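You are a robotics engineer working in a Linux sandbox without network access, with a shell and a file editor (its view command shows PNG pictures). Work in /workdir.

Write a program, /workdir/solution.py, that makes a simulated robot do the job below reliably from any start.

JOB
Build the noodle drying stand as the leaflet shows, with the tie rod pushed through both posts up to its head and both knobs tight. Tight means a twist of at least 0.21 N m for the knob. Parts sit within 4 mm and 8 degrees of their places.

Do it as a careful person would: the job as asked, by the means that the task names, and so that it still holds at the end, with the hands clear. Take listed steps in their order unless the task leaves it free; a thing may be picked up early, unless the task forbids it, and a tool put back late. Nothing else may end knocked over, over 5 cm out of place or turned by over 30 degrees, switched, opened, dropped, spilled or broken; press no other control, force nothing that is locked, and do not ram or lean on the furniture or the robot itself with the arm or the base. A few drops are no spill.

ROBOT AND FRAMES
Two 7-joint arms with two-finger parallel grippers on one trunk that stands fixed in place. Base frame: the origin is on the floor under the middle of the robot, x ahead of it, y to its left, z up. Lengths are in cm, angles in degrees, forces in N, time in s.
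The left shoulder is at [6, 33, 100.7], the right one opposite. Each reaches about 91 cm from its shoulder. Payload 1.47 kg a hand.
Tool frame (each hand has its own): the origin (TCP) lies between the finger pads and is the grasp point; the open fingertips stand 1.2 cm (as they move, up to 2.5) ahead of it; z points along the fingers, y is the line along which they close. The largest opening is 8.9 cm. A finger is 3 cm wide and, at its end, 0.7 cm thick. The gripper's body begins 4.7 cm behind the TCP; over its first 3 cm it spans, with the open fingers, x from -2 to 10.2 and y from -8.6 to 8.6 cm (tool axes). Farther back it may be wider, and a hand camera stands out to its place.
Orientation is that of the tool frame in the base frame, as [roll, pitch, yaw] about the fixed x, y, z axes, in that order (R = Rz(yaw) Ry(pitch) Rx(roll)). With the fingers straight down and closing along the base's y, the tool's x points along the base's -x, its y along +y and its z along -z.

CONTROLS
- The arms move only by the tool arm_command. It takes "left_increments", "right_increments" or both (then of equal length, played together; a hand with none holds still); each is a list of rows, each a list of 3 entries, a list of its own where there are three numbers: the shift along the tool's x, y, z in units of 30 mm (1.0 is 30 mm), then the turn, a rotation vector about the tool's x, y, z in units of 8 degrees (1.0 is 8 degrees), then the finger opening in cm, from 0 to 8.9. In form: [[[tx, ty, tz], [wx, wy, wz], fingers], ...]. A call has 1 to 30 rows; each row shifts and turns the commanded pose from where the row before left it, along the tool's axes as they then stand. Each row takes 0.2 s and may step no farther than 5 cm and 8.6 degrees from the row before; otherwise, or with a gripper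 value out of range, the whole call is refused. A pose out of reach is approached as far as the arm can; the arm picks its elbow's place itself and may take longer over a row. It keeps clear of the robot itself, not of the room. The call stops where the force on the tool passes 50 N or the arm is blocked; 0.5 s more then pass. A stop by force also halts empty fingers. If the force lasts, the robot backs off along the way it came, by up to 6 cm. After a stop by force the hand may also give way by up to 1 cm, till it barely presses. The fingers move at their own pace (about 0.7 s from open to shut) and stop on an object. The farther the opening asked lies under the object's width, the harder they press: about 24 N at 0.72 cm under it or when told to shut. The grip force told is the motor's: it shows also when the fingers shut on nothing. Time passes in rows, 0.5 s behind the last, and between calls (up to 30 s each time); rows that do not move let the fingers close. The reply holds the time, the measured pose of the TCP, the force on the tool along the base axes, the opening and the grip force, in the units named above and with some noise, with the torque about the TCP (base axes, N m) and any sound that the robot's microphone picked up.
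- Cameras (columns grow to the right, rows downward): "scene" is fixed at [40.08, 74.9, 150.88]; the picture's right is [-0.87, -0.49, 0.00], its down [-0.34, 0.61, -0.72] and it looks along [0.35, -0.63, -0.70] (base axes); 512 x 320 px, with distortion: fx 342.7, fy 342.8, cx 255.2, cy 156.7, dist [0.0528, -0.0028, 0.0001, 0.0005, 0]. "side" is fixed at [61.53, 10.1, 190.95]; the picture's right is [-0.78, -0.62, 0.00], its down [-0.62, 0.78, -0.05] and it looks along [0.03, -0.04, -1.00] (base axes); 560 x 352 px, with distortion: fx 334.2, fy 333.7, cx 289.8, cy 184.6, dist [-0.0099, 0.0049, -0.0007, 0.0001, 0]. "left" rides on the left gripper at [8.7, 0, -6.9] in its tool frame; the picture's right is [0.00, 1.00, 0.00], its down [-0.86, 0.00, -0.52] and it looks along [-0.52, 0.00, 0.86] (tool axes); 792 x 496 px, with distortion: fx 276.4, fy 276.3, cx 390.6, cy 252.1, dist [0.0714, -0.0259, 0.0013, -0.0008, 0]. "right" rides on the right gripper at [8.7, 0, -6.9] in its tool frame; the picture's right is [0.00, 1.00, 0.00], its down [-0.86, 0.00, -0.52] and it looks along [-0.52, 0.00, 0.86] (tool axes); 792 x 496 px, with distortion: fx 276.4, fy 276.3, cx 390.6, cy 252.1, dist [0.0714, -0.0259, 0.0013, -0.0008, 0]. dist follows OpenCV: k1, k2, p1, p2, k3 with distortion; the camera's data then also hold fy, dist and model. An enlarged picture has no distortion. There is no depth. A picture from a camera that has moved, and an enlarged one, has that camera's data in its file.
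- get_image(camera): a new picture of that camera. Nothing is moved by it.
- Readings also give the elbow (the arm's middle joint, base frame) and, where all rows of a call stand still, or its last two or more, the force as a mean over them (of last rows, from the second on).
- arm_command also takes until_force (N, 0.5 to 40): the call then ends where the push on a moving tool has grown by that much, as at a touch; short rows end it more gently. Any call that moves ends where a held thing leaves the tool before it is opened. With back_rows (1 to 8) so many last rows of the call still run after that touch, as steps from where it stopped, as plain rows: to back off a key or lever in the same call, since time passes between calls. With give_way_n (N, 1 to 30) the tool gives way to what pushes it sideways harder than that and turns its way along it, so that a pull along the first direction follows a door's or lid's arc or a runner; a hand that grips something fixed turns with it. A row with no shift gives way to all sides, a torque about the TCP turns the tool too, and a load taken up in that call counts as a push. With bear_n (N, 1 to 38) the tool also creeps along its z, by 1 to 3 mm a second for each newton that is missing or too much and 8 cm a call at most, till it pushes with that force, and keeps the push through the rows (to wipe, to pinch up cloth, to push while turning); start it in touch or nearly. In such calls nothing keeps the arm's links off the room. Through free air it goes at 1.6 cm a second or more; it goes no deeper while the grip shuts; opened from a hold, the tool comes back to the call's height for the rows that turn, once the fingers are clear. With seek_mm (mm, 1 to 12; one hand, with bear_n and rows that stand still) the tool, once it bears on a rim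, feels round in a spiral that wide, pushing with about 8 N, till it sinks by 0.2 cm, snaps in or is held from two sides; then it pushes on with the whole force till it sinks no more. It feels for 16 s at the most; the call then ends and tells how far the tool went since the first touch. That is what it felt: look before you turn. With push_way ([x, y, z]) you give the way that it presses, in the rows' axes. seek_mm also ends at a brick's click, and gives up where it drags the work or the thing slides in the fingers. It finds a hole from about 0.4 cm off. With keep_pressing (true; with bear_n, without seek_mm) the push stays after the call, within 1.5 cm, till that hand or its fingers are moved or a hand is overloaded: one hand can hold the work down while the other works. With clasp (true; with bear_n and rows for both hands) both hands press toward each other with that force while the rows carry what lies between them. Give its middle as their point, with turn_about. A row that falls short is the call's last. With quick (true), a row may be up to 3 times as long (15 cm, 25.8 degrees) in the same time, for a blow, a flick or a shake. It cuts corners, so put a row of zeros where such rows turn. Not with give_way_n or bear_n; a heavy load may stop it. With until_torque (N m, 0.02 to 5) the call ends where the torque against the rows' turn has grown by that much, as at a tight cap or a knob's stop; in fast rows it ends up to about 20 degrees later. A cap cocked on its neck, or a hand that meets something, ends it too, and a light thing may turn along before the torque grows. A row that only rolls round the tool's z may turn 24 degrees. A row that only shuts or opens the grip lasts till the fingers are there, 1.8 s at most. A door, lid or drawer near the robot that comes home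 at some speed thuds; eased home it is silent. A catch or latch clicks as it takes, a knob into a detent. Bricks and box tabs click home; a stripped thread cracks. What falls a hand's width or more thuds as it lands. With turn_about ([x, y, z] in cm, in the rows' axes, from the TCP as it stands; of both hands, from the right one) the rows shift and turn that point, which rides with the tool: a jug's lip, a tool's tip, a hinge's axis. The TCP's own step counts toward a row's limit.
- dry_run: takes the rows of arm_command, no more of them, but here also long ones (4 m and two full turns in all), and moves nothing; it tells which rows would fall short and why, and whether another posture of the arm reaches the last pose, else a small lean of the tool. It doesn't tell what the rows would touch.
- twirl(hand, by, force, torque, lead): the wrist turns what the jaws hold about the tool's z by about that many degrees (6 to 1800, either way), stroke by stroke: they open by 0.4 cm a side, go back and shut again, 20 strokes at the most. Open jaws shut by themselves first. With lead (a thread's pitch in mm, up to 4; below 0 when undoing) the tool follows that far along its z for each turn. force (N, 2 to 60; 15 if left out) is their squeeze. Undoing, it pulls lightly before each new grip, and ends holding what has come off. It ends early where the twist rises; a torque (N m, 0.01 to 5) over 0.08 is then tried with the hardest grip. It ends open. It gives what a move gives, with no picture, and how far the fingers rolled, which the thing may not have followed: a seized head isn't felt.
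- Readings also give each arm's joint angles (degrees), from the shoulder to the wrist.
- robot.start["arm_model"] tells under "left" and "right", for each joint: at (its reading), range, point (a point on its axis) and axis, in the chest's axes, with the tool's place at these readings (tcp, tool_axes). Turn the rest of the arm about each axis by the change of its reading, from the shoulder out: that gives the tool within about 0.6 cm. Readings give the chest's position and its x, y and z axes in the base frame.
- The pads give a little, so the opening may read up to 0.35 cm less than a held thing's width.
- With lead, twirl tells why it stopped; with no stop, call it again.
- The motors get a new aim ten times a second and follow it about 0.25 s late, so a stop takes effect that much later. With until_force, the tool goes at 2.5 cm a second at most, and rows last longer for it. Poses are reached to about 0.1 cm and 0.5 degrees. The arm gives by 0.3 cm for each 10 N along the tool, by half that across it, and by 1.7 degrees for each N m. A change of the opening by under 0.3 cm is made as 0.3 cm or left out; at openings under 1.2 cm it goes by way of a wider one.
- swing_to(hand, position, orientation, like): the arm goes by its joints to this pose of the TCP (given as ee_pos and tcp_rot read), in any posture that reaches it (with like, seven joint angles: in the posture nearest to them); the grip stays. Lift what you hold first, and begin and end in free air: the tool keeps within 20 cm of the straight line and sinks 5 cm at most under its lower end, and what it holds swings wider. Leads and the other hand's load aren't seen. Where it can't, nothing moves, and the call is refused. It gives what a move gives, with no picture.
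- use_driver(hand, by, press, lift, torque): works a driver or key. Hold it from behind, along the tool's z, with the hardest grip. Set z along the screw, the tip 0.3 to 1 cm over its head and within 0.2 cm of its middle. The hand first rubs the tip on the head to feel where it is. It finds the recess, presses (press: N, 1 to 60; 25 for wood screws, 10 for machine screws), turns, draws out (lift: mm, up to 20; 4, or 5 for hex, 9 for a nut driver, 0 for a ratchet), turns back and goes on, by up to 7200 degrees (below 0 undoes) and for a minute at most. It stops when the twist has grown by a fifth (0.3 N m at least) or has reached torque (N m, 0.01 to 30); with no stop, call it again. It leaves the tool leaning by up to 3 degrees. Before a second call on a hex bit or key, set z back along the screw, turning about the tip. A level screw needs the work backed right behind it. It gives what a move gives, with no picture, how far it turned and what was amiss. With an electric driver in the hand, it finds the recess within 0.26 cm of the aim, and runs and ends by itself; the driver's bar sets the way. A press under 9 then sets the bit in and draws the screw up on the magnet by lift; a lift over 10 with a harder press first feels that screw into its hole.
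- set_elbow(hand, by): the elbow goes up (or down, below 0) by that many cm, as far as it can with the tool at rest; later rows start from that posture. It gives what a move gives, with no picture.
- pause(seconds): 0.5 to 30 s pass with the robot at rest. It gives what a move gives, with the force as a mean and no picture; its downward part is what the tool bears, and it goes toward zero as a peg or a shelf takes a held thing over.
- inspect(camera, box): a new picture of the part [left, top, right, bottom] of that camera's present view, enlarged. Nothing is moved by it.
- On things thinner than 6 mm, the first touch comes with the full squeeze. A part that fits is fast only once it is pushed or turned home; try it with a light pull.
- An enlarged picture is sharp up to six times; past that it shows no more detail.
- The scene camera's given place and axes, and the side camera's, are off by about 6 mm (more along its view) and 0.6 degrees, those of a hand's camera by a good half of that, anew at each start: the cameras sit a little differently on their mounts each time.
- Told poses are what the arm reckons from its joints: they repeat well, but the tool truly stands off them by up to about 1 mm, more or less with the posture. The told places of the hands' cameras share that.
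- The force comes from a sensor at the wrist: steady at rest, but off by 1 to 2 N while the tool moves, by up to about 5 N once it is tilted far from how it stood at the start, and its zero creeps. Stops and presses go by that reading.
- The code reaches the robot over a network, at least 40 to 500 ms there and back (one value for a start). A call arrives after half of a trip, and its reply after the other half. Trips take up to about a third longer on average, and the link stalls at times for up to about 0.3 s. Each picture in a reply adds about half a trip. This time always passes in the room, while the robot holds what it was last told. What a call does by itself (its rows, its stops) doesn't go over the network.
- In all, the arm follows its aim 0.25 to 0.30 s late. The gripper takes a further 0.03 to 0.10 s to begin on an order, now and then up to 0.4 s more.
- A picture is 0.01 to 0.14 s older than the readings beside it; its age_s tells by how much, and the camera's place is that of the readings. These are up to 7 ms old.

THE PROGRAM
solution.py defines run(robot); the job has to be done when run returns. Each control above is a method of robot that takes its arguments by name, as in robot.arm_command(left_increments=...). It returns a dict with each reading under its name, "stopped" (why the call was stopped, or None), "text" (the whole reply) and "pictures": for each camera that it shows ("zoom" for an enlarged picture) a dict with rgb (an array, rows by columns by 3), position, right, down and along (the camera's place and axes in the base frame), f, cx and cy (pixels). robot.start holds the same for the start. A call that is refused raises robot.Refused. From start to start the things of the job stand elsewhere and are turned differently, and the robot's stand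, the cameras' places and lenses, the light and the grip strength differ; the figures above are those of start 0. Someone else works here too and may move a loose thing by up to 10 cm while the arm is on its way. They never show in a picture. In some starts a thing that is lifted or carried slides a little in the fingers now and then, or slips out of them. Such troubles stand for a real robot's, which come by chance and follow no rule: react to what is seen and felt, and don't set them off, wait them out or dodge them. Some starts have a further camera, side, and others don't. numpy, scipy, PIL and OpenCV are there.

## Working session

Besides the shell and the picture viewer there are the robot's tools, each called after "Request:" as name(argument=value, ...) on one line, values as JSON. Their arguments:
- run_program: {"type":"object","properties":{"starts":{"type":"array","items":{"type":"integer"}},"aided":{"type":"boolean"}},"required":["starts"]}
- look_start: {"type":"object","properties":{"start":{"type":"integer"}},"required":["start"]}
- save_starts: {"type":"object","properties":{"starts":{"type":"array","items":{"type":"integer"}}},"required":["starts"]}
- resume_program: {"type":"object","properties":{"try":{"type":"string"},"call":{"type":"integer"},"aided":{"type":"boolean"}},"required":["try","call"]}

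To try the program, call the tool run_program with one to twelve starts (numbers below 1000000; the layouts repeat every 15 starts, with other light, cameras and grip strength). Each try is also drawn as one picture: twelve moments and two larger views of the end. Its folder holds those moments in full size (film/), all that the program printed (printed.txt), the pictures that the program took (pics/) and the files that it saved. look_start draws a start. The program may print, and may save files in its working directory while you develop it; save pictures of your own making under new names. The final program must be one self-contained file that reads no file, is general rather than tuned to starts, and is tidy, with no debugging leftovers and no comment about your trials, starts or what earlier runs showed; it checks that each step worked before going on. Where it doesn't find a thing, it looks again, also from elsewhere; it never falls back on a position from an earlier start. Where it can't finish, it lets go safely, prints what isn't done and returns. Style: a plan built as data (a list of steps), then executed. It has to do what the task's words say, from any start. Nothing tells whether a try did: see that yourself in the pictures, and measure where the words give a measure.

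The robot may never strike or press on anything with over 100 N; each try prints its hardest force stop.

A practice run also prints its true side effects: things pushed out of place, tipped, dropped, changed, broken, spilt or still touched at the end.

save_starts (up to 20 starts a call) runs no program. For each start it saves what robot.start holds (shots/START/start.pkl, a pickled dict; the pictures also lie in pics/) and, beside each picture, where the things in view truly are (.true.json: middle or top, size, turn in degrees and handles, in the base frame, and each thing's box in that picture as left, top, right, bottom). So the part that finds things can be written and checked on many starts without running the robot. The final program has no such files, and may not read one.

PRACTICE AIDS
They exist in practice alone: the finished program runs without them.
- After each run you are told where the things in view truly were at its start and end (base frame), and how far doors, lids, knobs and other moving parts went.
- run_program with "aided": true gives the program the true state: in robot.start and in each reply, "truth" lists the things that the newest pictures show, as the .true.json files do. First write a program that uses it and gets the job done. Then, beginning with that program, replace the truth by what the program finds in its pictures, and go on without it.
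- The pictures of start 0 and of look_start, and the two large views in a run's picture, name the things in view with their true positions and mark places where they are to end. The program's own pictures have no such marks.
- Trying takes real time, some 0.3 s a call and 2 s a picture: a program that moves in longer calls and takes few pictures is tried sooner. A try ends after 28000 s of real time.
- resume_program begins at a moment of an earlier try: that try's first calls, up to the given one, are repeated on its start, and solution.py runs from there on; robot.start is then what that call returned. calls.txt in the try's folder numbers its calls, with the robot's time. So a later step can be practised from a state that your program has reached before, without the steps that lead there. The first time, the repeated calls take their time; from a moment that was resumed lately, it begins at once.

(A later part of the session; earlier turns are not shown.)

```bash
cd /workdir && cat src/10_geom.py src/20_models.py src/30_vision.py
```

```text
"""Builds the noodle drying stand: pan, posts, tie rod, notched bars, knobs and drying rods.

Lengths are in cm, angles in degrees. A pose is a 4 x 4 matrix. The parts are found and measured
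in the hand cameras' pictures by fitting models of their edges; every joint is made by feel.
"""
import collections
import contextlib
import functools
import itertools

import cv2
import numpy as np
from scipy.linalg import block_diag
from scipy.optimize import least_squares
from scipy.spatial.transform import Rotation

X, Y, Z = np.eye(3)


class Trouble(Exception):
    """A step did not go as planned; it may be tried again."""


class Slipped(Trouble):
    """The fingers have lost what they held."""


# ---------------------------------------------------------------- geometry

def unit(v):
    return np.asarray(v, float) / np.linalg.norm(v)


def rot(axis, degrees):
    return cv2.Rodrigues(unit(axis) * np.radians(float(degrees)))[0]


def rotvec(R):
    return Rotation.from_matrix(R[:3, :3]).as_rotvec(degrees=True)


def pose(p=(0, 0, 0), R=np.eye(3)):
    T = np.eye(4)
    T[:3, :3], T[:3, 3] = R, p
    return T


def twist(d):
    """The pose that shifts by d[:3] and turns by the rotation vector d[3:]."""
    return pose(d[:3], Rotation.from_rotvec(d[3:], degrees=True).as_matrix())


def untwist(T):
    return np.concatenate([T[:3, 3], rotvec(T)])


def inv(T):
    return pose(-T[:3, :3].T @ T[:3, 3], T[:3, :3].T)


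def apply(T, points):
    return np.asarray(points, float) @ T[:3, :3].T + T[:3, 3]


def shifted(T, by):
    return pose(by) @ T


def between(a, b, share):
    """The pose that far along the straight way from a to b."""
    return pose(a[:3, 3] + share * (b[:3, 3] - a[:3, 3]),
                a[:3, :3] @ Rotation.from_rotvec(share * rotvec(inv(a) @ b), degrees=True).as_matrix())


def about(point, R):
    """The motion that turns by R about the point."""
    return pose(point - R @ point, R)


def apart(a, b):
    """The angle between two orientations."""
    return np.linalg.norm(rotvec(a[:3, :3].T @ b[:3, :3]))


def heading(v):
    return np.degrees(np.arctan2(v[1], v[0]))


def angle_between(a, b):
    return np.degrees(np.arccos(np.clip(unit(a) @ unit(b), -1, 1)))


def turn_onto(a, b):
    """The smallest rotation that takes direction a to direction b."""
    axis = np.cross(a, b)
    return np.eye(3) if np.linalg.norm(axis) < 1e-9 else rot(axis, angle_between(a, b))


# ---------------------------------------------------------------- the kit

class Shape:
    """A solid made of boxes (x0, x1, y0, y1, z0, z1) and of cylinders (radius, z0, z1) round z."""

    def __init__(self, boxes=(), cylinders=(), spacing=0.3, shiny=False, trusted=None):
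        b = np.array(boxes, float).reshape(-1, 3, 2)
        self.low, self.high = b.min(2), b.max(2)
        self.cylinders, self.spacing, self.shiny, self.trusted = list(cylinders), spacing, shiny, trusted
        self.bounds = np.vstack([self.low, self.high] + [[(-r, -r, z0), (r, r, z1)] for r, z0, z1 in cylinders])
        self.creases = self._creases()
        self.points = np.vstack([self.creases[:, :3]] + [
            [[radius * x, radius * y, z] for z in self._steps(z0, z1) for x, y in ((1, 0), (0, 1), (-1, 0), (0, -1))]
            for radius, z0, z1 in self.cylinders])

    def contains(self, P, grow=0.0):
        inside = ((P > self.bounds.min(0) - grow) & (P < self.bounds.max(0) + grow)).all(1)
        if inside.any():
            P = P[inside]
            found = ((P[:, None] > self.low - grow) & (P[:, None] < self.high + grow)).all(2).any(1)
            for radius, z0, z1 in self.cylinders:
                found |= (np.hypot(P[:, 0], P[:, 1]) < radius + grow) & (P[:, 2] > z0 - grow) & (P[:, 2] < z1 + grow)
            inside[inside] = found
        return inside

    def _steps(self, a, b):
        n = max(1, int(abs(b - a) / self.spacing))
        return a + (b - a) * (np.arange(n) + 0.5) / n

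    def _creases(self):
        """Rows of point, tangent, the two faces' normals, and 1 for an outer edge or 0 for an inner."""
        rows, axes = [np.zeros((0, 13))], np.eye(3)
        for low, high in zip(self.low, self.high):
            for k, si, sj in np.ndindex(3, 2, 2):
                i, j = (k + 1) % 3, (k + 2) % 3
                along = self._steps(low[k], high[k])
                P = np.zeros((len(along), 3))
                P[:, k], P[:, i], P[:, j] = along, (low, high)[si][i], (low, high)[sj][j]
                a, b = axes[i] * (2 * si - 1), axes[j] * (2 * sj - 1)
                on_a, on_b, across = (self.contains(P + 0.005 * d) for d in (a - b, b - a, a + b))
                for keep, n1, n2, outer in ((~on_a & ~on_b & ~across, a, b, 1),
                                            (on_b & across & ~on_a, a, -b, 0),
                                            (on_a & across & ~on_b, -a, b, 0)):
                    rows.append(np.c_[P[keep], np.tile(np.r_[axes[k], n1, n2, outer], (keep.sum(), 1))])
        for radius, z0, z1 in self.cylinders:
            t = self._steps(0, 2 * np.pi * radius) / radius
            out, one = np.c_[np.cos(t), np.sin(t), 0 * t], np.ones((len(t), 1))
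            for z, face in ((z0, -Z), (z1, Z)):
                if not any(r > radius and a - 0.01 < z < b + 0.01 for r, a, b in self.cylinders):
                    rows.append(np.c_[out * radius + z * Z, np.cross(Z, out), out, one * face, one])
        return np.vstack(rows)

    def outline(self, eye):
        """Points and tangents of the edges that face the eye, and each one's outward direction
        (zero where the edge is no silhouette)."""
        c = self.creases
        sight = eye - c[:, :3]
        sight /= np.linalg.norm(sight, axis=1, keepdims=True)
        facing = np.sort(np.c_[(sight * c[:, 6:9]).sum(1), (sight * c[:, 9:12]).sum(1)], axis=1)
        outer = c[:, 12] > 0
        rim = outer & (facing[:, 0] <= 0) & (facing[:, 1] > 0)
        keep = rim | (facing[:, 0] > np.where(outer, 0.2, 0.0))
        rows = [np.c_[c[:, :6], (c[:, 6:9] + c[:, 9:12]) * rim[:, None]][keep]]
        distance = np.hypot(eye[0], eye[1])
        for radius, z0, z1 in self.cylinders:
            for side in (-1, 1) if distance > 1.5 * radius else ():
                t = np.arctan2(eye[1], eye[0]) + side * np.arccos(radius / distance)
                out, z = np.array([np.cos(t), np.sin(t), 0]), self._steps(z0, z1)
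                rows.append(np.c_[out * radius + z[:, None] * Z, np.tile(np.r_[Z, out], (len(z), 1))])
        rows = np.vstack(rows)
        if self.trusted:
            rows = rows[self.trusted(rows[:, :3]) & rows[:, 6:].any(1)]
        return rows[:, :3], rows[:, 3:6], rows[:, 6:]

    def hides(self, eye, P, grow):
        """Whether the solid, grown by that much, lies between the eye and each point."""
        d = P - eye
        d[np.abs(d) < 1e-9] = 1e-9
        t0, t1 = (self.low - grow - eye) / d[:, None], (self.high + grow - eye) / d[:, None]
        enter, leave = np.minimum(t0, t1).max(2), np.maximum(t0, t1).min(2)
        hidden = (np.maximum(enter, 0) < np.minimum(leave, 1)).any(1)
        for radius, z0, z1 in self.cylinders:
            a, b = (d[:, :2] ** 2).sum(1), d[:, :2] @ eye[:2]
            root = np.sqrt(np.maximum(b * b - a * (eye[:2] @ eye[:2] - (radius + grow) ** 2), 0))
            ends = np.sort(np.c_[z0 - grow - eye[2], z1 + grow - eye[2]] / d[:, 2:], axis=1)
            hidden |= (np.maximum((-b - root) / a, ends[:, 0]).clip(0)
                       < np.minimum((-b + root) / a, ends[:, 1]).clip(None, 1))
        return hidden


def mirrored(boxes, axis):
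    """The boxes and their mirror images across the plane normal to that axis."""
    sign = np.ones(6)
    sign[2 * axis:2 * axis + 2] = -1
    return list(boxes) + [tuple(sign * b) for b in boxes]


# Board: origin in the middle of its top, y along it.
BOARD_THICK, SOCKET_Y, SOCKET_DEPTH, SOCKET, CLEAT_HIGH = 2.84, 12.98, 1.92, 1.165, 0.58
BOARD = Shape(mirrored([(SOCKET, 7.48, -15.98, 15.98, -2.7, 0), (5.18, 5.73, -2.98, 2.98, 0, CLEAT_HIGH)], 0)
              + mirrored([(-SOCKET, SOCKET, SOCKET_Y + SOCKET, 15.98, -2.7, 0),
                          (1.02, 3.98, 9.69, 10.23, 0, CLEAT_HIGH), (-3.98, -1.02, 9.69, 10.23, 0, CLEAT_HIGH)], 1)
              + [(-SOCKET, SOCKET, SOCKET - SOCKET_Y, SOCKET_Y - SOCKET, -2.7, 0)], spacing=0.4)

# Pan: origin under the middle of its floor, y along it. Only the straight parts of its rim are matched.
PAN_X, PAN_Y, PAN_HIGH, PAN_WALL = 5.03, 9.52, 2.15, 0.12
PAN = Shape(mirrored([(PAN_X - PAN_WALL, PAN_X, 1.2 - PAN_Y, PAN_Y - 1.2, 0, PAN_HIGH)], 0)
            + mirrored([(1.2 - PAN_X, PAN_X - 1.2, PAN_Y - PAN_WALL, PAN_Y, 0, PAN_HIGH)], 1)
            + [(PAN_WALL - PAN_X, PAN_X - PAN_WALL, PAN_WALL - PAN_Y, PAN_Y - PAN_WALL, 0, PAN_HIGH - 0.3)], shiny=True,
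            trusted=lambda P: (P[:, 2] > PAN_HIGH - 0.01) & (np.abs(P[:, :2]) > [PAN_X - 0.01, PAN_Y - 0.01]).any(1))

# Post: origin in the middle of its foot, z toward the stud, y along the cross hole.
POST_HALF, HOLE_Z, HOLE, SHOULDER_Z, TENON_Z, STUD_Z = 1.095, 9.48, 0.675, 18.97, 20.66, 22.37
POST = Shape(mirrored([(HOLE, POST_HALF, -POST_HALF, POST_HALF, HOLE_Z - HOLE, HOLE_Z + HOLE)], 0)
             + [(-0.9, 0.9, -0.9, 0.9, 0, 0.19),
                (-POST_HALF, POST_HALF, -POST_HALF, POST_HALF, 0.19, HOLE_Z - HOLE),
                (-POST_HALF, POST_HALF, -POST_HALF, POST_HALF, HOLE_Z + HOLE, SHOULDER_Z),
                (-0.595, 0.595, -0.595, 0.595, SHOULDER_Z, TENON_Z)], [(0.28, TENON_Z, STUD_Z)], spacing=0.25)

# Notched bar: origin in the middle of its underside, x along it.
BAR_LONG, BAR_HALF, BAR_HIGH, NOTCH_FLOOR, MORTISE, NOTCHES = 22.76, 1.195, 1.98, 0.98, 0.64, (3.6, 6.6, 9.6)
BAR = Shape(mirrored([(x0, x1, -BAR_HALF, BAR_HALF, z0, z1) for x0, x1, z0, z1 in (
    (MORTISE, BAR_LONG / 2, 0, NOTCH_FLOOR), (MORTISE, 2.9, NOTCH_FLOOR, BAR_HIGH),
    (4.3, 5.9, NOTCH_FLOOR, 1.75), (4.44, 5.76, 1.75, BAR_HIGH),
    (7.3, 8.9, NOTCH_FLOOR, 1.75), (7.44, 8.76, 1.75, BAR_HIGH),
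    (10.3, BAR_LONG / 2, NOTCH_FLOOR, 1.75), (10.44, BAR_LONG / 2, 1.75, BAR_HIGH))], 0)
    + mirrored([(-MORTISE, MORTISE, MORTISE, BAR_HALF, 0, BAR_HIGH)], 1), spacing=0.25)

# Tie rod: origin under its head, z toward the tip.
TIE_LONG, TIE_RADIUS, HEAD_LONG, HEAD_RADIUS = 29.15, 0.595, 1.97, 1.085
TIE = Shape(cylinders=[(HEAD_RADIUS, -HEAD_LONG, 0), (TIE_RADIUS, 0, TIE_LONG - 0.25),
                       (0.42, TIE_LONG - 0.25, TIE_LONG)], spacing=0.25, shiny=True)
HEAD = Shape(cylinders=[(HEAD_RADIUS, -HEAD_LONG, 0)], spacing=0.15)

# Knob: origin in the middle of its underside.
KNOB_HIGH, KNOB_RADIUS, NECK_HIGH = 2.2, 1.48, 0.8
KNOB = Shape(cylinders=[(1.03, 0, NECK_HIGH), (KNOB_RADIUS, NECK_HIGH, 1.97), (1.27, 1.97, KNOB_HIGH)], spacing=0.15)

# Drying rod: origin in its middle, z along it.
ROD_LONG, ROD_RADIUS = 31.9, 0.597
ROD = Shape(cylinders=[(ROD_RADIUS, -ROD_LONG / 2, ROD_LONG / 2)], spacing=0.25)


def fingertip(gap):
    """How far the fingertips stand ahead of the TCP: they swing on 5.5 cm links."""
    return np.sqrt(5.5 ** 2 - (gap / 2 - 0.9) ** 2) - 3.0


@functools.lru_cache(None)
def gripper(gap):
    """Boxes round the fingers, their links, the gripper's body and the wrist, in the tool frame."""
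    tip, y = fingertip(gap), gap / 2
    return Shape(mirrored([(-1.5, 1.5, y, y + 0.7, tip - 2, tip), (-1.5, 1.5, y, y + 1.3, -6, tip - 0.9),
                           (-1.6, 1.6, y, y + 2.2, -6, tip - 4.2), (-1.2, 1.2, y, y + 3.5, -6, tip - 5.2),
                           (-1.2, 1.2, y, y + 4.8, -9.3, tip - 6.2)], 1)
                 + [(-2.6, 2.6, -5, 5, -8, -4.7), (-3.7, 3.7, -5.1, 5.1, -16.5, -8),
                    (-5.9, -3, -2.5, 2.5, -12.8, -8.2), (-4.3, 4.3, -5.3, 5.3, -29, -16.5)], spacing=1.0)


CAMERA = Shape([(7, 10.7, -1.4, 1.4, -10.5, -6.6), (3.5, 8, -0.7, 0.7, -13.6, -9)], spacing=1.0)
EYE = np.array([8.7, 0, -6.9])


def touch(a, T_a, b, T_b, margin):
    """Whether two shapes at these poses come nearer to each other than the margin."""
    T = inv(T_a) @ T_b
    return a.contains(apply(T, b.points), margin).any() or b.contains(apply(inv(T), a.points), margin).any()


class Part:
    """A thing and its pose: in the base frame, or in the tool frame of the hand that holds it."""

    def __init__(self, name, shape, T):
        self.name, self.shape, self.T = name, shape, T
        self.hand = self.gap = None     # while it is held
        self.key = self.seat = None     # once it has a place in the stand

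    def pose_in(self, view):
        return view.tools[self.hand.side] @ self.T if self.hand else self.T


# ---------------------------------------------------------------- pictures

WOOD_WARMTH, TABLE_WARMTH = 0.65, -0.4      # log(red / blue); metal has none


class Mount:
    """How a hand camera truly sits, relative to its told pose, and its colour cast."""

    def __init__(self):
        self.T, self.margin, self.cast = np.eye(4), 0.6, 0.0


class View:
    """One picture with its camera, and where both grippers were when it was taken."""

    def __init__(self, picture, mount, tools, gaps):
        self.rgb = np.asarray(picture["rgb"], np.float32)
        axes = Rotation.from_matrix(np.c_[picture["right"], picture["down"], picture["along"]])
        self.told, self.mount = pose(picture["position"], axes.as_matrix()), mount
        self.T = np.eye(4)
        self.focal = np.array([picture["f"], picture.get("fy", picture["f"])])
        self.centre = np.array([picture["cx"], picture["cy"]])
        self.dist = list(picture.get("dist", [0] * 5))
        self.tools, self.grippers = tools, {side: gripper(round(gap, 1)) for side, gap in gaps.items()}
        self.size = np.array(self.rgb.shape[1::-1])
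        grey = self.rgb.mean(2, keepdims=True)
        self.contrast = {shiny: cv2.GaussianBlur(light * grey + hue * (self.rgb - grey), (0, 0), 0.6)
                         for shiny, light, hue in ((False, 1.0, 1.5), (True, 0.3, 2.5))}
        smooth = cv2.GaussianBlur(self.rgb, (0, 0), 0.8) + 4
        self.warmth = np.log(smooth[..., 0] / smooth[..., 2])

    @property
    def camera(self):
        return self.told @ self.mount.T @ self.T

    def pixels(self, C):
        """Pixels of points given in the camera's frame; far outside the picture if not in view."""
        depth = np.maximum(C[..., 2], 1e-3)
        x, y = (C[..., 0] / depth).clip(-9, 9), (C[..., 1] / depth).clip(-9, 9)
        k1, k2, p1, p2, k3 = self.dist
        r2 = x * x + y * y
        gain = 1 + r2 * (k1 + r2 * (k2 + r2 * k3))
        uv = np.stack([x * gain + 2 * p1 * x * y + p2 * (r2 + 2 * x * x),
                       y * gain + 2 * p2 * x * y + p1 * (r2 + 2 * y * y)], -1) * self.focal + self.centre
        return np.where((r2 < 2.4)[..., None], uv, -1e3)

    def project(self, P):
        return self.pixels(apply(inv(self.camera), P))

    def shows(self, P, others=(), border=4):
        """Which points lie in the picture, hidden neither by a gripper nor by one of the other parts."""
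        uv, eye = self.project(P), self.camera[:3, 3]
        seen = ((uv > border) & (uv < self.size - 1 - border)).all(1)
        solids = [(self.tools[side], shape, self.mount.margin) for side, shape in self.grippers.items()]
        solids += [(part.pose_in(self), part.shape, -0.03) for part in others]
        for T, shape, grow in solids:
            if seen.any():
                seen[seen] = ~shape.hides(apply(inv(T), eye), apply(inv(T), P[seen]), grow)
        return seen

    def sample(self, image, uv):
        uv = uv.astype(np.float32)
        return cv2.remap(image, uv[..., 0], uv[..., 1], cv2.INTER_CUBIC, borderMode=cv2.BORDER_REPLICATE)


class Edges:
    """The visible edge points of a part in a view, each matched to a colour step in the picture."""

    def __init__(self, view, part, scene, reach):
        self.view, self.part = view, part
        T = part.pose_in(view)
        P, tangent, outward = part.shape.outline(apply(inv(T), view.camera[:3, 3]))
        seen = view.shows(apply(T, P), [p for p in scene if p is not part] + [part])
        P, tangent, outward = P[seen], tangent[seen], outward[seen]
        uv = view.project(apply(T, P))
        along = (view.project(apply(T, P + 0.01 * tangent)) - uv) / 0.01
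        length = np.linalg.norm(along, axis=1)
        long_enough = length * part.shape.spacing > 0.6
        self.P, uv, outward = P[long_enough], uv[long_enough], outward[long_enough]
        along = along[long_enough] / length[long_enough, None]
        self.normal = along[:, ::-1] * [1, -1]
        self.weight = np.minimum(length[long_enough] * part.shape.spacing / 3, 1)
        self.target, self.found = uv, np.zeros(len(uv), bool)
        if len(uv):
            side = np.sign(((view.project(apply(T, self.P + 0.01 * outward)) - uv) * self.normal).sum(1).round(6))
            self._match(uv, along, side, reach)

    def _match(self, uv, along, side, reach):
        steps = np.arange(-reach - 1.5, reach + 1.6, 0.5)
        line = uv[:, None] + steps[:, None] * self.normal[:, None]
        image = self.view.contrast[self.part.shape.shiny]
        profile = sum(self.view.sample(image, line + k * along[:, None]) for k in (-1, 0, 1)) / 3
        slope = np.linalg.norm(profile[:, 2:] - profile[:, :-2], axis=2)
        before, here, after = slope[:, :-2], slope[:, 1:-1], slope[:, 2:]
        offsets = steps[2:-2]
        merit = np.where((here >= before) & (here > after), here, 0) * np.exp(-(offsets / reach) ** 2)
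        inside = self.view.sample(self.view.warmth, line[:, 2:-2] - 2 * (side[:, None] * self.normal)[:, None])
        inside -= self.view.mount.cast
        merit *= (side[:, None] == 0) | ((inside > TABLE_WARMTH / 2)
                                         & ((inside < WOOD_WARMTH / 2) | (not self.part.shape.shiny)))
        rows, best = np.arange(len(uv)), merit.argmax(1)
        a, b, c = before[rows, best], here[rows, best], after[rows, best]
        offset = offsets[best] + 0.25 * (a - c) / np.minimum(a - 2 * b + c, -1e-6)
        self.found = (merit[rows, best] > 0) & (b > 4)
        self.target = uv + np.where(self.found, offset, 0)[:, None] * self.normal
        self.weight = self.weight * self.found * np.minimum(b / 15, 1)

    def linearise(self):
        """Each point's distance from its match in pixels, and how that changes with the part's
        and with the camera's twist."""
        T = inv(self.view.camera) @ self.part.pose_in(self.view)
        C = apply(T, self.P)
        uv = self.view.pixels(C)
        g = np.stack([((self.view.pixels(C + 1e-4 * e) - uv) * self.normal).sum(1) / 1e-4 for e in (X, Y, Z)], 1)
        g, per_degree = g.clip(-1e3, 1e3), np.pi / 180
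        by_part = np.c_[g @ T[:3, :3], np.cross(self.P, g @ T[:3, :3]) * per_degree]
        return ((uv - self.target) * self.normal).sum(1), by_part, -np.c_[g, np.cross(C, g) * per_degree]

    def hits(self):
        return self.found & (np.abs(self.linearise()[0]) < 1.0)


def doubt(shift, turn, frame=np.eye(4)):
    """The weight matrix for a pose that is uncertain by so much along and about the axes of that frame."""
    R, p = inv(frame)[:3, :3], inv(frame)[:3, 3]
    to_frame = np.block([[R, np.radians(np.cross(p, R.T).T)], [np.zeros((3, 3)), R]])
    spreads = np.maximum(np.r_[shift * np.ones(3), turn * np.ones(3)], 1e-3)
    return to_frame.T @ np.diag(spreads ** -2.0) @ to_frame


def fit(pairs, unknowns, scene, reaches=(6, 4, 2.5, 2)):
    """Adjusts the unknowns until the parts' edges lie on those in the pictures.

    pairs are (view, part). unknowns maps a part, mount or view to the doubt about its pose.
    Returns the share of edge points that match, and their number.
    """
    slot = {thing: slice(6 * i, 6 * i + 6) for i, thing in enumerate(unknowns)}
    first = {thing: thing.T.copy() for thing in unknowns}
    prior = block_diag(*unknowns.values())
    for reach in reaches:
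        matched = [Edges(view, part, scene, reach) for view, part in pairs]
        for cutoff in (1.5 * reach, reach, 0.7 * reach, 0.7 * reach):
            H, b = prior.copy(), -prior @ np.concatenate([untwist(inv(first[thing]) @ thing.T) for thing in unknowns])
            for edges in matched:
                r, by_part, by_camera = edges.linearise()
                J = np.zeros((len(r), len(b)))
                for thing, block in ((edges.part, by_part), (edges.view, by_camera), (edges.view.mount, by_camera)):
                    if thing in slot:
                        J[:, slot[thing]] = block
                w = edges.weight * np.maximum(1 - (r / cutoff) ** 2, 0) ** 2
                H += J.T @ (J * w[:, None])
                b -= J.T @ (r * w)
            step = np.linalg.solve(H, b)
            for thing in unknowns:
                thing.T = thing.T @ twist(step[slot[thing]])
    hits = np.concatenate([edges.hits() for edges in matched])
    return hits.sum() / max(len(hits), 1), int(hits.sum())
```

```bash
cd /workdir && cat src/35_search.py src/40_motion.py
```

```text
# ---------------------------------------------------------------- finding parts

AREA, CELL = np.array([[51.0, -66.0], [100.0, 66.0]]), 0.25
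ON_ITS_SIDE = rot(Y, 90)


class Kind:
    """How a kind of part looks from above, and the poses in which it can lie (its length along x)."""

    def __init__(self, name, shape, colour, length, width, height, rests):
        self.name, self.shape, self.colour, self.rests = name, shape, colour, rests
        self.length, self.width, self.height = length, width, height

    def doubt(self, T):
        """Rods lie in holders, so that their height and slope are open too."""
        lift, tilt = (0.15, 0.5) if self.shape in (TIE, ROD) else (0.05, 0)
        return doubt([1, 1, lift], [tilt, tilt, 3], pose(R=T[:3, :3].T))


def both_ways(rests):
    return [pose(R=rot(Z, turn)) @ T for T in rests for turn in (0, 180)]


KINDS = {kind.name: kind for kind in (
    Kind("board", BOARD, "wood", 32, 15, BOARD_THICK, [pose(BOARD_THICK * Z, rot(Z, 90))]),
    Kind("pan", PAN, "metal", 19, 10, 1.5, [pose(R=rot(Z, 90))]),
    Kind("post", POST, "wood", 19.6, 2.3, 2.0,
         both_ways([pose([-9.8, 0, POST_HALF], ON_ITS_SIDE @ rot(Z, roll)) for roll in (0, 90)])),
    Kind("tie rod", TIE, "metal", 29, 1.2, 1.8, both_ways([pose([-TIE_LONG / 2, 0, 1.8], ON_ITS_SIDE)])),
    Kind("bar", BAR, "dark", BAR_LONG, 2.5, 1.5, [pose()]),
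    Kind("knob", KNOB, "red", 2.7, 2.7, 1.6, [pose()]),
    Kind("rod", ROD, "wood", ROD_LONG, 1.2, 1.8, [pose(1.8 * Z, ON_ITS_SIDE)]))}


def colour_map(views, colour, height, standing):
    """How far each cell of the table, at that height, has the colour; and which cells are seen."""
    cells = np.stack(np.meshgrid(*(np.arange(a, b, CELL) for a, b in AREA.T), [height], indexing="ij"), -1)[:, :, 0]
    total, weight = np.zeros(cells.shape[:2]), np.zeros(cells.shape[:2])
    for view in views:
        coarse = cells[::3, ::3]
        seen = view.shows(coarse.reshape(-1, 3), standing).reshape(coarse.shape[:2])
        seen = np.kron(seen, np.ones((3, 3), bool))[:len(cells), :cells.shape[1]]
        if seen.sum() < 100:
            continue
        c = np.log(view.sample(view.rgb, view.project(cells)).clip(0) + 4)
        c = np.stack([c[..., 0] - c[..., 2], c[..., 0] - c[..., 1], c.mean(2)], -1)
        table = c[seen][c[seen][:, 0] < np.percentile(c[seen][:, 0], 40)]
        warm, red, bright = np.moveaxis(c - np.median(table, axis=0), -1, 0)
        margins = {"wood": (warm - 0.6, bright + 0.2, 0.72 - red), "dark": (warm - 0.45, -0.05 - bright, 0.85 - red),
                   "red": (red - 0.72,), "metal": (warm - 0.2, 0.65 - warm, bright + 0.2)}[colour]
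        sight = view.camera[:3, 3] - cells
        steep = seen * (sight[..., 2] / np.linalg.norm(sight, axis=2)) ** 12
        total += steep * (0.5 + 5 * np.min(margins, axis=0)).clip(0, 1)
        weight += steep
    return (total / np.maximum(weight, 1e-12)).astype(np.float32), weight > 0


def patches(kind, views, table, standing, most):
    """Poses on the table of the best patches that have the kind's colour and outline."""
    shade, seen = colour_map(views, kind.colour, table + kind.height, standing)
    n = int((np.hypot(kind.length, kind.width) / 2 + 2) / CELL)
    u, v = np.mgrid[-n:n + 1, -n:n + 1] * CELL
    yaws, scores = np.arange(-90, 90, 2 if kind.length > 5 else 90), []
    for c, s in zip(np.cos(np.radians(yaws)), np.sin(np.radians(yaws))):
        end, side = np.abs(u * c + v * s) - kind.length / 2, np.abs(v * c - u * s) - kind.width / 2
        inside, flanks, ends = (end < 0) & (side < 0), (end < 0) & (side > 0.3) & (side < 1.3), \
            (side < 0) & (end > 0.3) & (end < 1.8)
        kernel = inside / inside.sum() - 0.8 * flanks / flanks.sum() - 0.2 * ends / ends.sum()
        scores.append(cv2.filter2D(np.where(seen, shade, 0.25).astype(np.float32), -1, kernel.astype(np.float32),
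                                   borderType=cv2.BORDER_CONSTANT))
    best, yaw = np.max(scores, axis=0), yaws[np.argmax(scores, axis=0)]
    x, y = np.indices(best.shape) * CELL + AREA[0][:, None, None]
    found = []
    while len(found) < most and best.max() > 0.4:
        at = np.unravel_index(best.argmax(), best.shape)
        T = pose([x[at], y[at], table], rot(Z, yaw[at]))
        u, v = ((x - x[at]) * T[0, k] + (y - y[at]) * T[1, k] for k in (0, 1))
        best[(np.abs(u) < kind.length * 0.8) & (np.abs(v) < kind.width / 2 + 1)] = 0
        found.append(T)
    return found


def best_fit(part, guesses, doubt_at, views, scene, reaches=(6, 4, 2.5, 2)):
    """Fits the part from each guessed pose and keeps the best. Returns the share and number of matches."""
    results = []
    for guess in guesses:
        part.T = guess
        share, count = fit([(view, part) for view in views], {part: doubt_at(guess)}, scene, reaches)
        results.append((share * count / (count + 20), share, count, part.T))
    _, share, count, part.T = max(results, key=lambda result: result[0])
    return share, count


def find(kind, views, table, scene, most):
    """Up to that many parts of the kind that lie on the table and are not in the scene yet, the surest first."""
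    found = []
    for patch in patches(kind, views, table, scene, most + 2):
        part = Part(kind.name, kind.shape, patch)
        share, count = best_fit(part, [patch @ rest for rest in kind.rests], kind.doubt, views, scene)
        if share > 0.5 and count > 40:
            found.append((share, part))
    return [part for _, part in sorted(found, key=lambda item: -item[0])[:most]]


# ---------------------------------------------------------------- the arms

PLAIN_POSTURE, JOINT_EASE = np.array([0, 10, 0, 100, 0, 45, 0]), np.array([350, 240, 120, 200, 180, 140, 180])


def facing(yaw, lean=0.0):
    """Tool orientation: fingers down, camera toward yaw, then the fingers leant that way too."""
    return rot(Z, yaw) @ rot(Y, -lean) @ np.diag([1.0, -1.0, -1.0])


class Arm:
    """An arm's joints and lengths."""

    def __init__(self, model, chest):
        self.points, self.axes, self.zero = np.add(model["point"], chest), model["axis"], np.array(model["at"])
        self.tool = pose(np.add(model["tcp"], chest), np.transpose(model["tool_axes"]))
        self.low, self.high = np.transpose(model["range"]) + [[22], [-22]]
        self.low[5] = -45       # bent back farther, the camera would meet the forearm
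        self.shoulder, elbow, wrist = self.points[[0, 3, 4]]
        self.length = np.linalg.norm(elbow - self.shoulder) + np.linalg.norm(wrist - elbow)
        self.wrist = apply(inv(self.tool), wrist)

    def reaches(self, T, spare=1.0):
        """Whether the arm has that much length to spare at the pose, with the wrist not wound up."""
        d = T[:3, 3] + self.wrist[2] * T[:3, 2] - self.shoulder
        length = np.hypot(d @ T[:3, 2], np.linalg.norm(np.cross(d, T[:3, 2])) - np.hypot(*self.wrist[:2]))
        return length < self.length - spare and apart(T, facing(heading(d), 45)) < 140

    def tool_at(self, joints):
        T = np.eye(4)
        for point, axis, turn in zip(self.points, self.axes, joints - self.zero):
            T = T @ about(point, rot(axis, turn))
        return T @ self.tool

    def posture(self, first, last):
        """Joint angles for the first pose from which the last is reached with the elbow up and every joint
        far from its ends; and whether both poses can be had that way."""
        def solve(goal, seed):
            def misfit(joints):
                return np.r_[untwist(inv(goal) @ self.tool_at(joints)), (joints - PLAIN_POSTURE) / JOINT_EASE]
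            return least_squares(misfit, seed, bounds=(self.low, self.high), ftol=1e-3, x_scale=30)

        turn = -np.sign(self.shoulder[1]) * heading(last[:3, 3] - self.shoulder)
        ends = [solve(last, [turn, 20, 0, 100, roll, 50, -roll]) for roll in (0, 110, -110)]
        start, end = min(((solve(first, end.x), end) for end in ends), key=lambda pair: pair[0].cost + pair[1].cost)
        return start.x, np.abs(np.r_[start.fun[:6], end.fun[:6]]).max() < 0.2


class Hand:
    """One arm with its gripper and camera."""

    def __init__(self, rig, side):
        self.rig, self.side, self.sign = rig, side, 1 if side == "left" else -1
        self.mount, self.opening, self.load, self.trail = Mount(), 8.9, None, []
        self.arm = Arm(rig.robot.start["arm_model"][side], rig.robot.start["chest position"])

    def read(self, reply):
        R = Rotation.from_euler("xyz", reply[self.side + "_tcp_rot"], degrees=True).as_matrix()
        self.T = pose(reply[self.side + "_ee_pos"], R)
        self.force, self.torque, self.joints = (np.array(reply[self.side + key], float)
                                                for key in ("_ft_force", "_wrist_torque", "_joint angles"))
        self.gap = reply[self.side + "_finger_gap"]

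    def miss(self, goal):
        return np.linalg.norm(self.T[:3, 3] - goal[:3, 3])

    def rows(self, goals, step, turn):
        rows, here = [], self.command
        for goal in goals:
            shift, spin = goal[:3, 3] - here[:3, 3], rotvec(inv(here) @ goal)
            n = int(max(np.linalg.norm(shift) / step, np.linalg.norm(spin) / turn)) + 1
            rows += [[(shift @ between(here, goal, i / n)[:3, :3] / n / 3).tolist(), (spin / n / 8).tolist(),
                      self.opening] for i in range(n)]
            here = goal
        return rows

    def arrive(self, goal):
        """Reckons the commanded pose: the servo's small errors are averaged, larger ones made up for at once."""
        near = self.miss(goal) < 0.2 and apart(self.T, goal) < 1
        self.command = between(goal, self.T, 0.25) if near else self.T

    def play(self, rows, **options):
        """Runs the rows; returns why they were stopped, if they were."""
        way = [self.command]
        for shift, spin, _ in rows:
            way.append(way[-1] @ twist(np.r_[np.multiply(shift, 3), np.multiply(spin, 8)]))
        stopped = self.rig.call("arm_command", **{self.side + "_increments": rows}, **options)["stopped"]
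        if stopped:
            fine = [between(a, b, share / 8) for a, b in zip(way, way[1:]) for share in range(8)] + way[-1:]
            last = int(np.argmin([self.miss(T) + apart(self.T, T) / 10 for T in fine]))
            way = fine[:last:8] + [fine[last]]
        self.trail += way[1:]
        self.arrive(way[-1])
        if self.load and ("left the tool" in (stopped or "") or self.gap < self.load.gap - 0.25):
            raise Slipped(f"the {self.load.name} slipped out of the fingers")
        return stopped

    def go(self, *goals, step=4.0, turn=8.0, within=0.4):
        """Moves straight through the poses; any stop on the way is trouble."""
        for _ in range(3):
            rows = self.rows(goals, step, turn)
            for first in range(0, len(rows), 30):
                stopped = self.play(rows[first:first + 30])
                if stopped:
                    raise Trouble(f"the {self.side} hand was stopped: {stopped}")
            goals = goals[-1:]
            if not within < self.miss(goals[0]) < 3:
                break
        if self.miss(goals[0]) > 1.0:
            raise Trouble(f"the {self.side} hand could not get to {goals[0][:3, 3].round(1)}")

    def feel(self, goal, force, step=0.25):
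        """Moves slowly toward the pose until the push has grown by that force; tells whether it did."""
        step = max(step, self.miss(goal) / 28)
        return bool(self.play(self.rows([goal], step, 2.0), until_force=force))

    def still(self, rows=1):
        return [[[0, 0, 0], [0, 0, 0], self.opening]] * rows

    def grip(self, opening):
        self.opening = float(np.clip(opening, 0, 8.9))
        self.play(self.still())

    def swing(self, goal, next_goal):
        """Goes by the joints to a pose in free air, in a posture that suits the pose to come."""
        like = self.arm.posture(goal, next_goal)[0].tolist()
        try:
            self.rig.call("swing_to", hand=self.side, position=goal[:3, 3].tolist(), like=like,
                          orientation=Rotation.from_matrix(goal[:3, :3]).as_euler("xyz", degrees=True).tolist())
            self.arrive(goal)
        except Trouble:
            self.go(goal)


class Rig:
    """The robot's two hands, kept up to date with every reply."""

    def __init__(self, robot):
        self.robot = robot
        self.left, self.right = self.hands = [Hand(self, side) for side in ("left", "right")]
        for hand in self.hands:
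            hand.read(robot.start)
            hand.command = hand.T

    def call(self, name, **arguments):
        try:
            reply = getattr(self.robot, name)(**arguments)
        except self.robot.Refused as refusal:
            raise Trouble(f"{name} was refused: {refusal}")
        if "left_ee_pos" in reply:
            for hand in self.hands:
                hand.read(reply)
        return reply

    def view(self, hand, picture):
        return View(picture, hand.mount, {h.side: h.T for h in self.hands}, {h.side: h.gap for h in self.hands})

    def look(self, hand):
        return self.view(hand, self.call("get_image", camera=hand.side)["pictures"][hand.side])

    def zoom(self, hand, view, point, times):
        """An enlarged picture round the point; view is the hand's picture from where it stands."""
        half = view.size / times / 2
        middle = view.project(point).clip(half, view.size - half)
        box = np.r_[middle - half, middle + half].astype(int).tolist()
        return self.view(hand, self.call("inspect", camera=hand.side, box=box)["pictures"]["zoom"])
```

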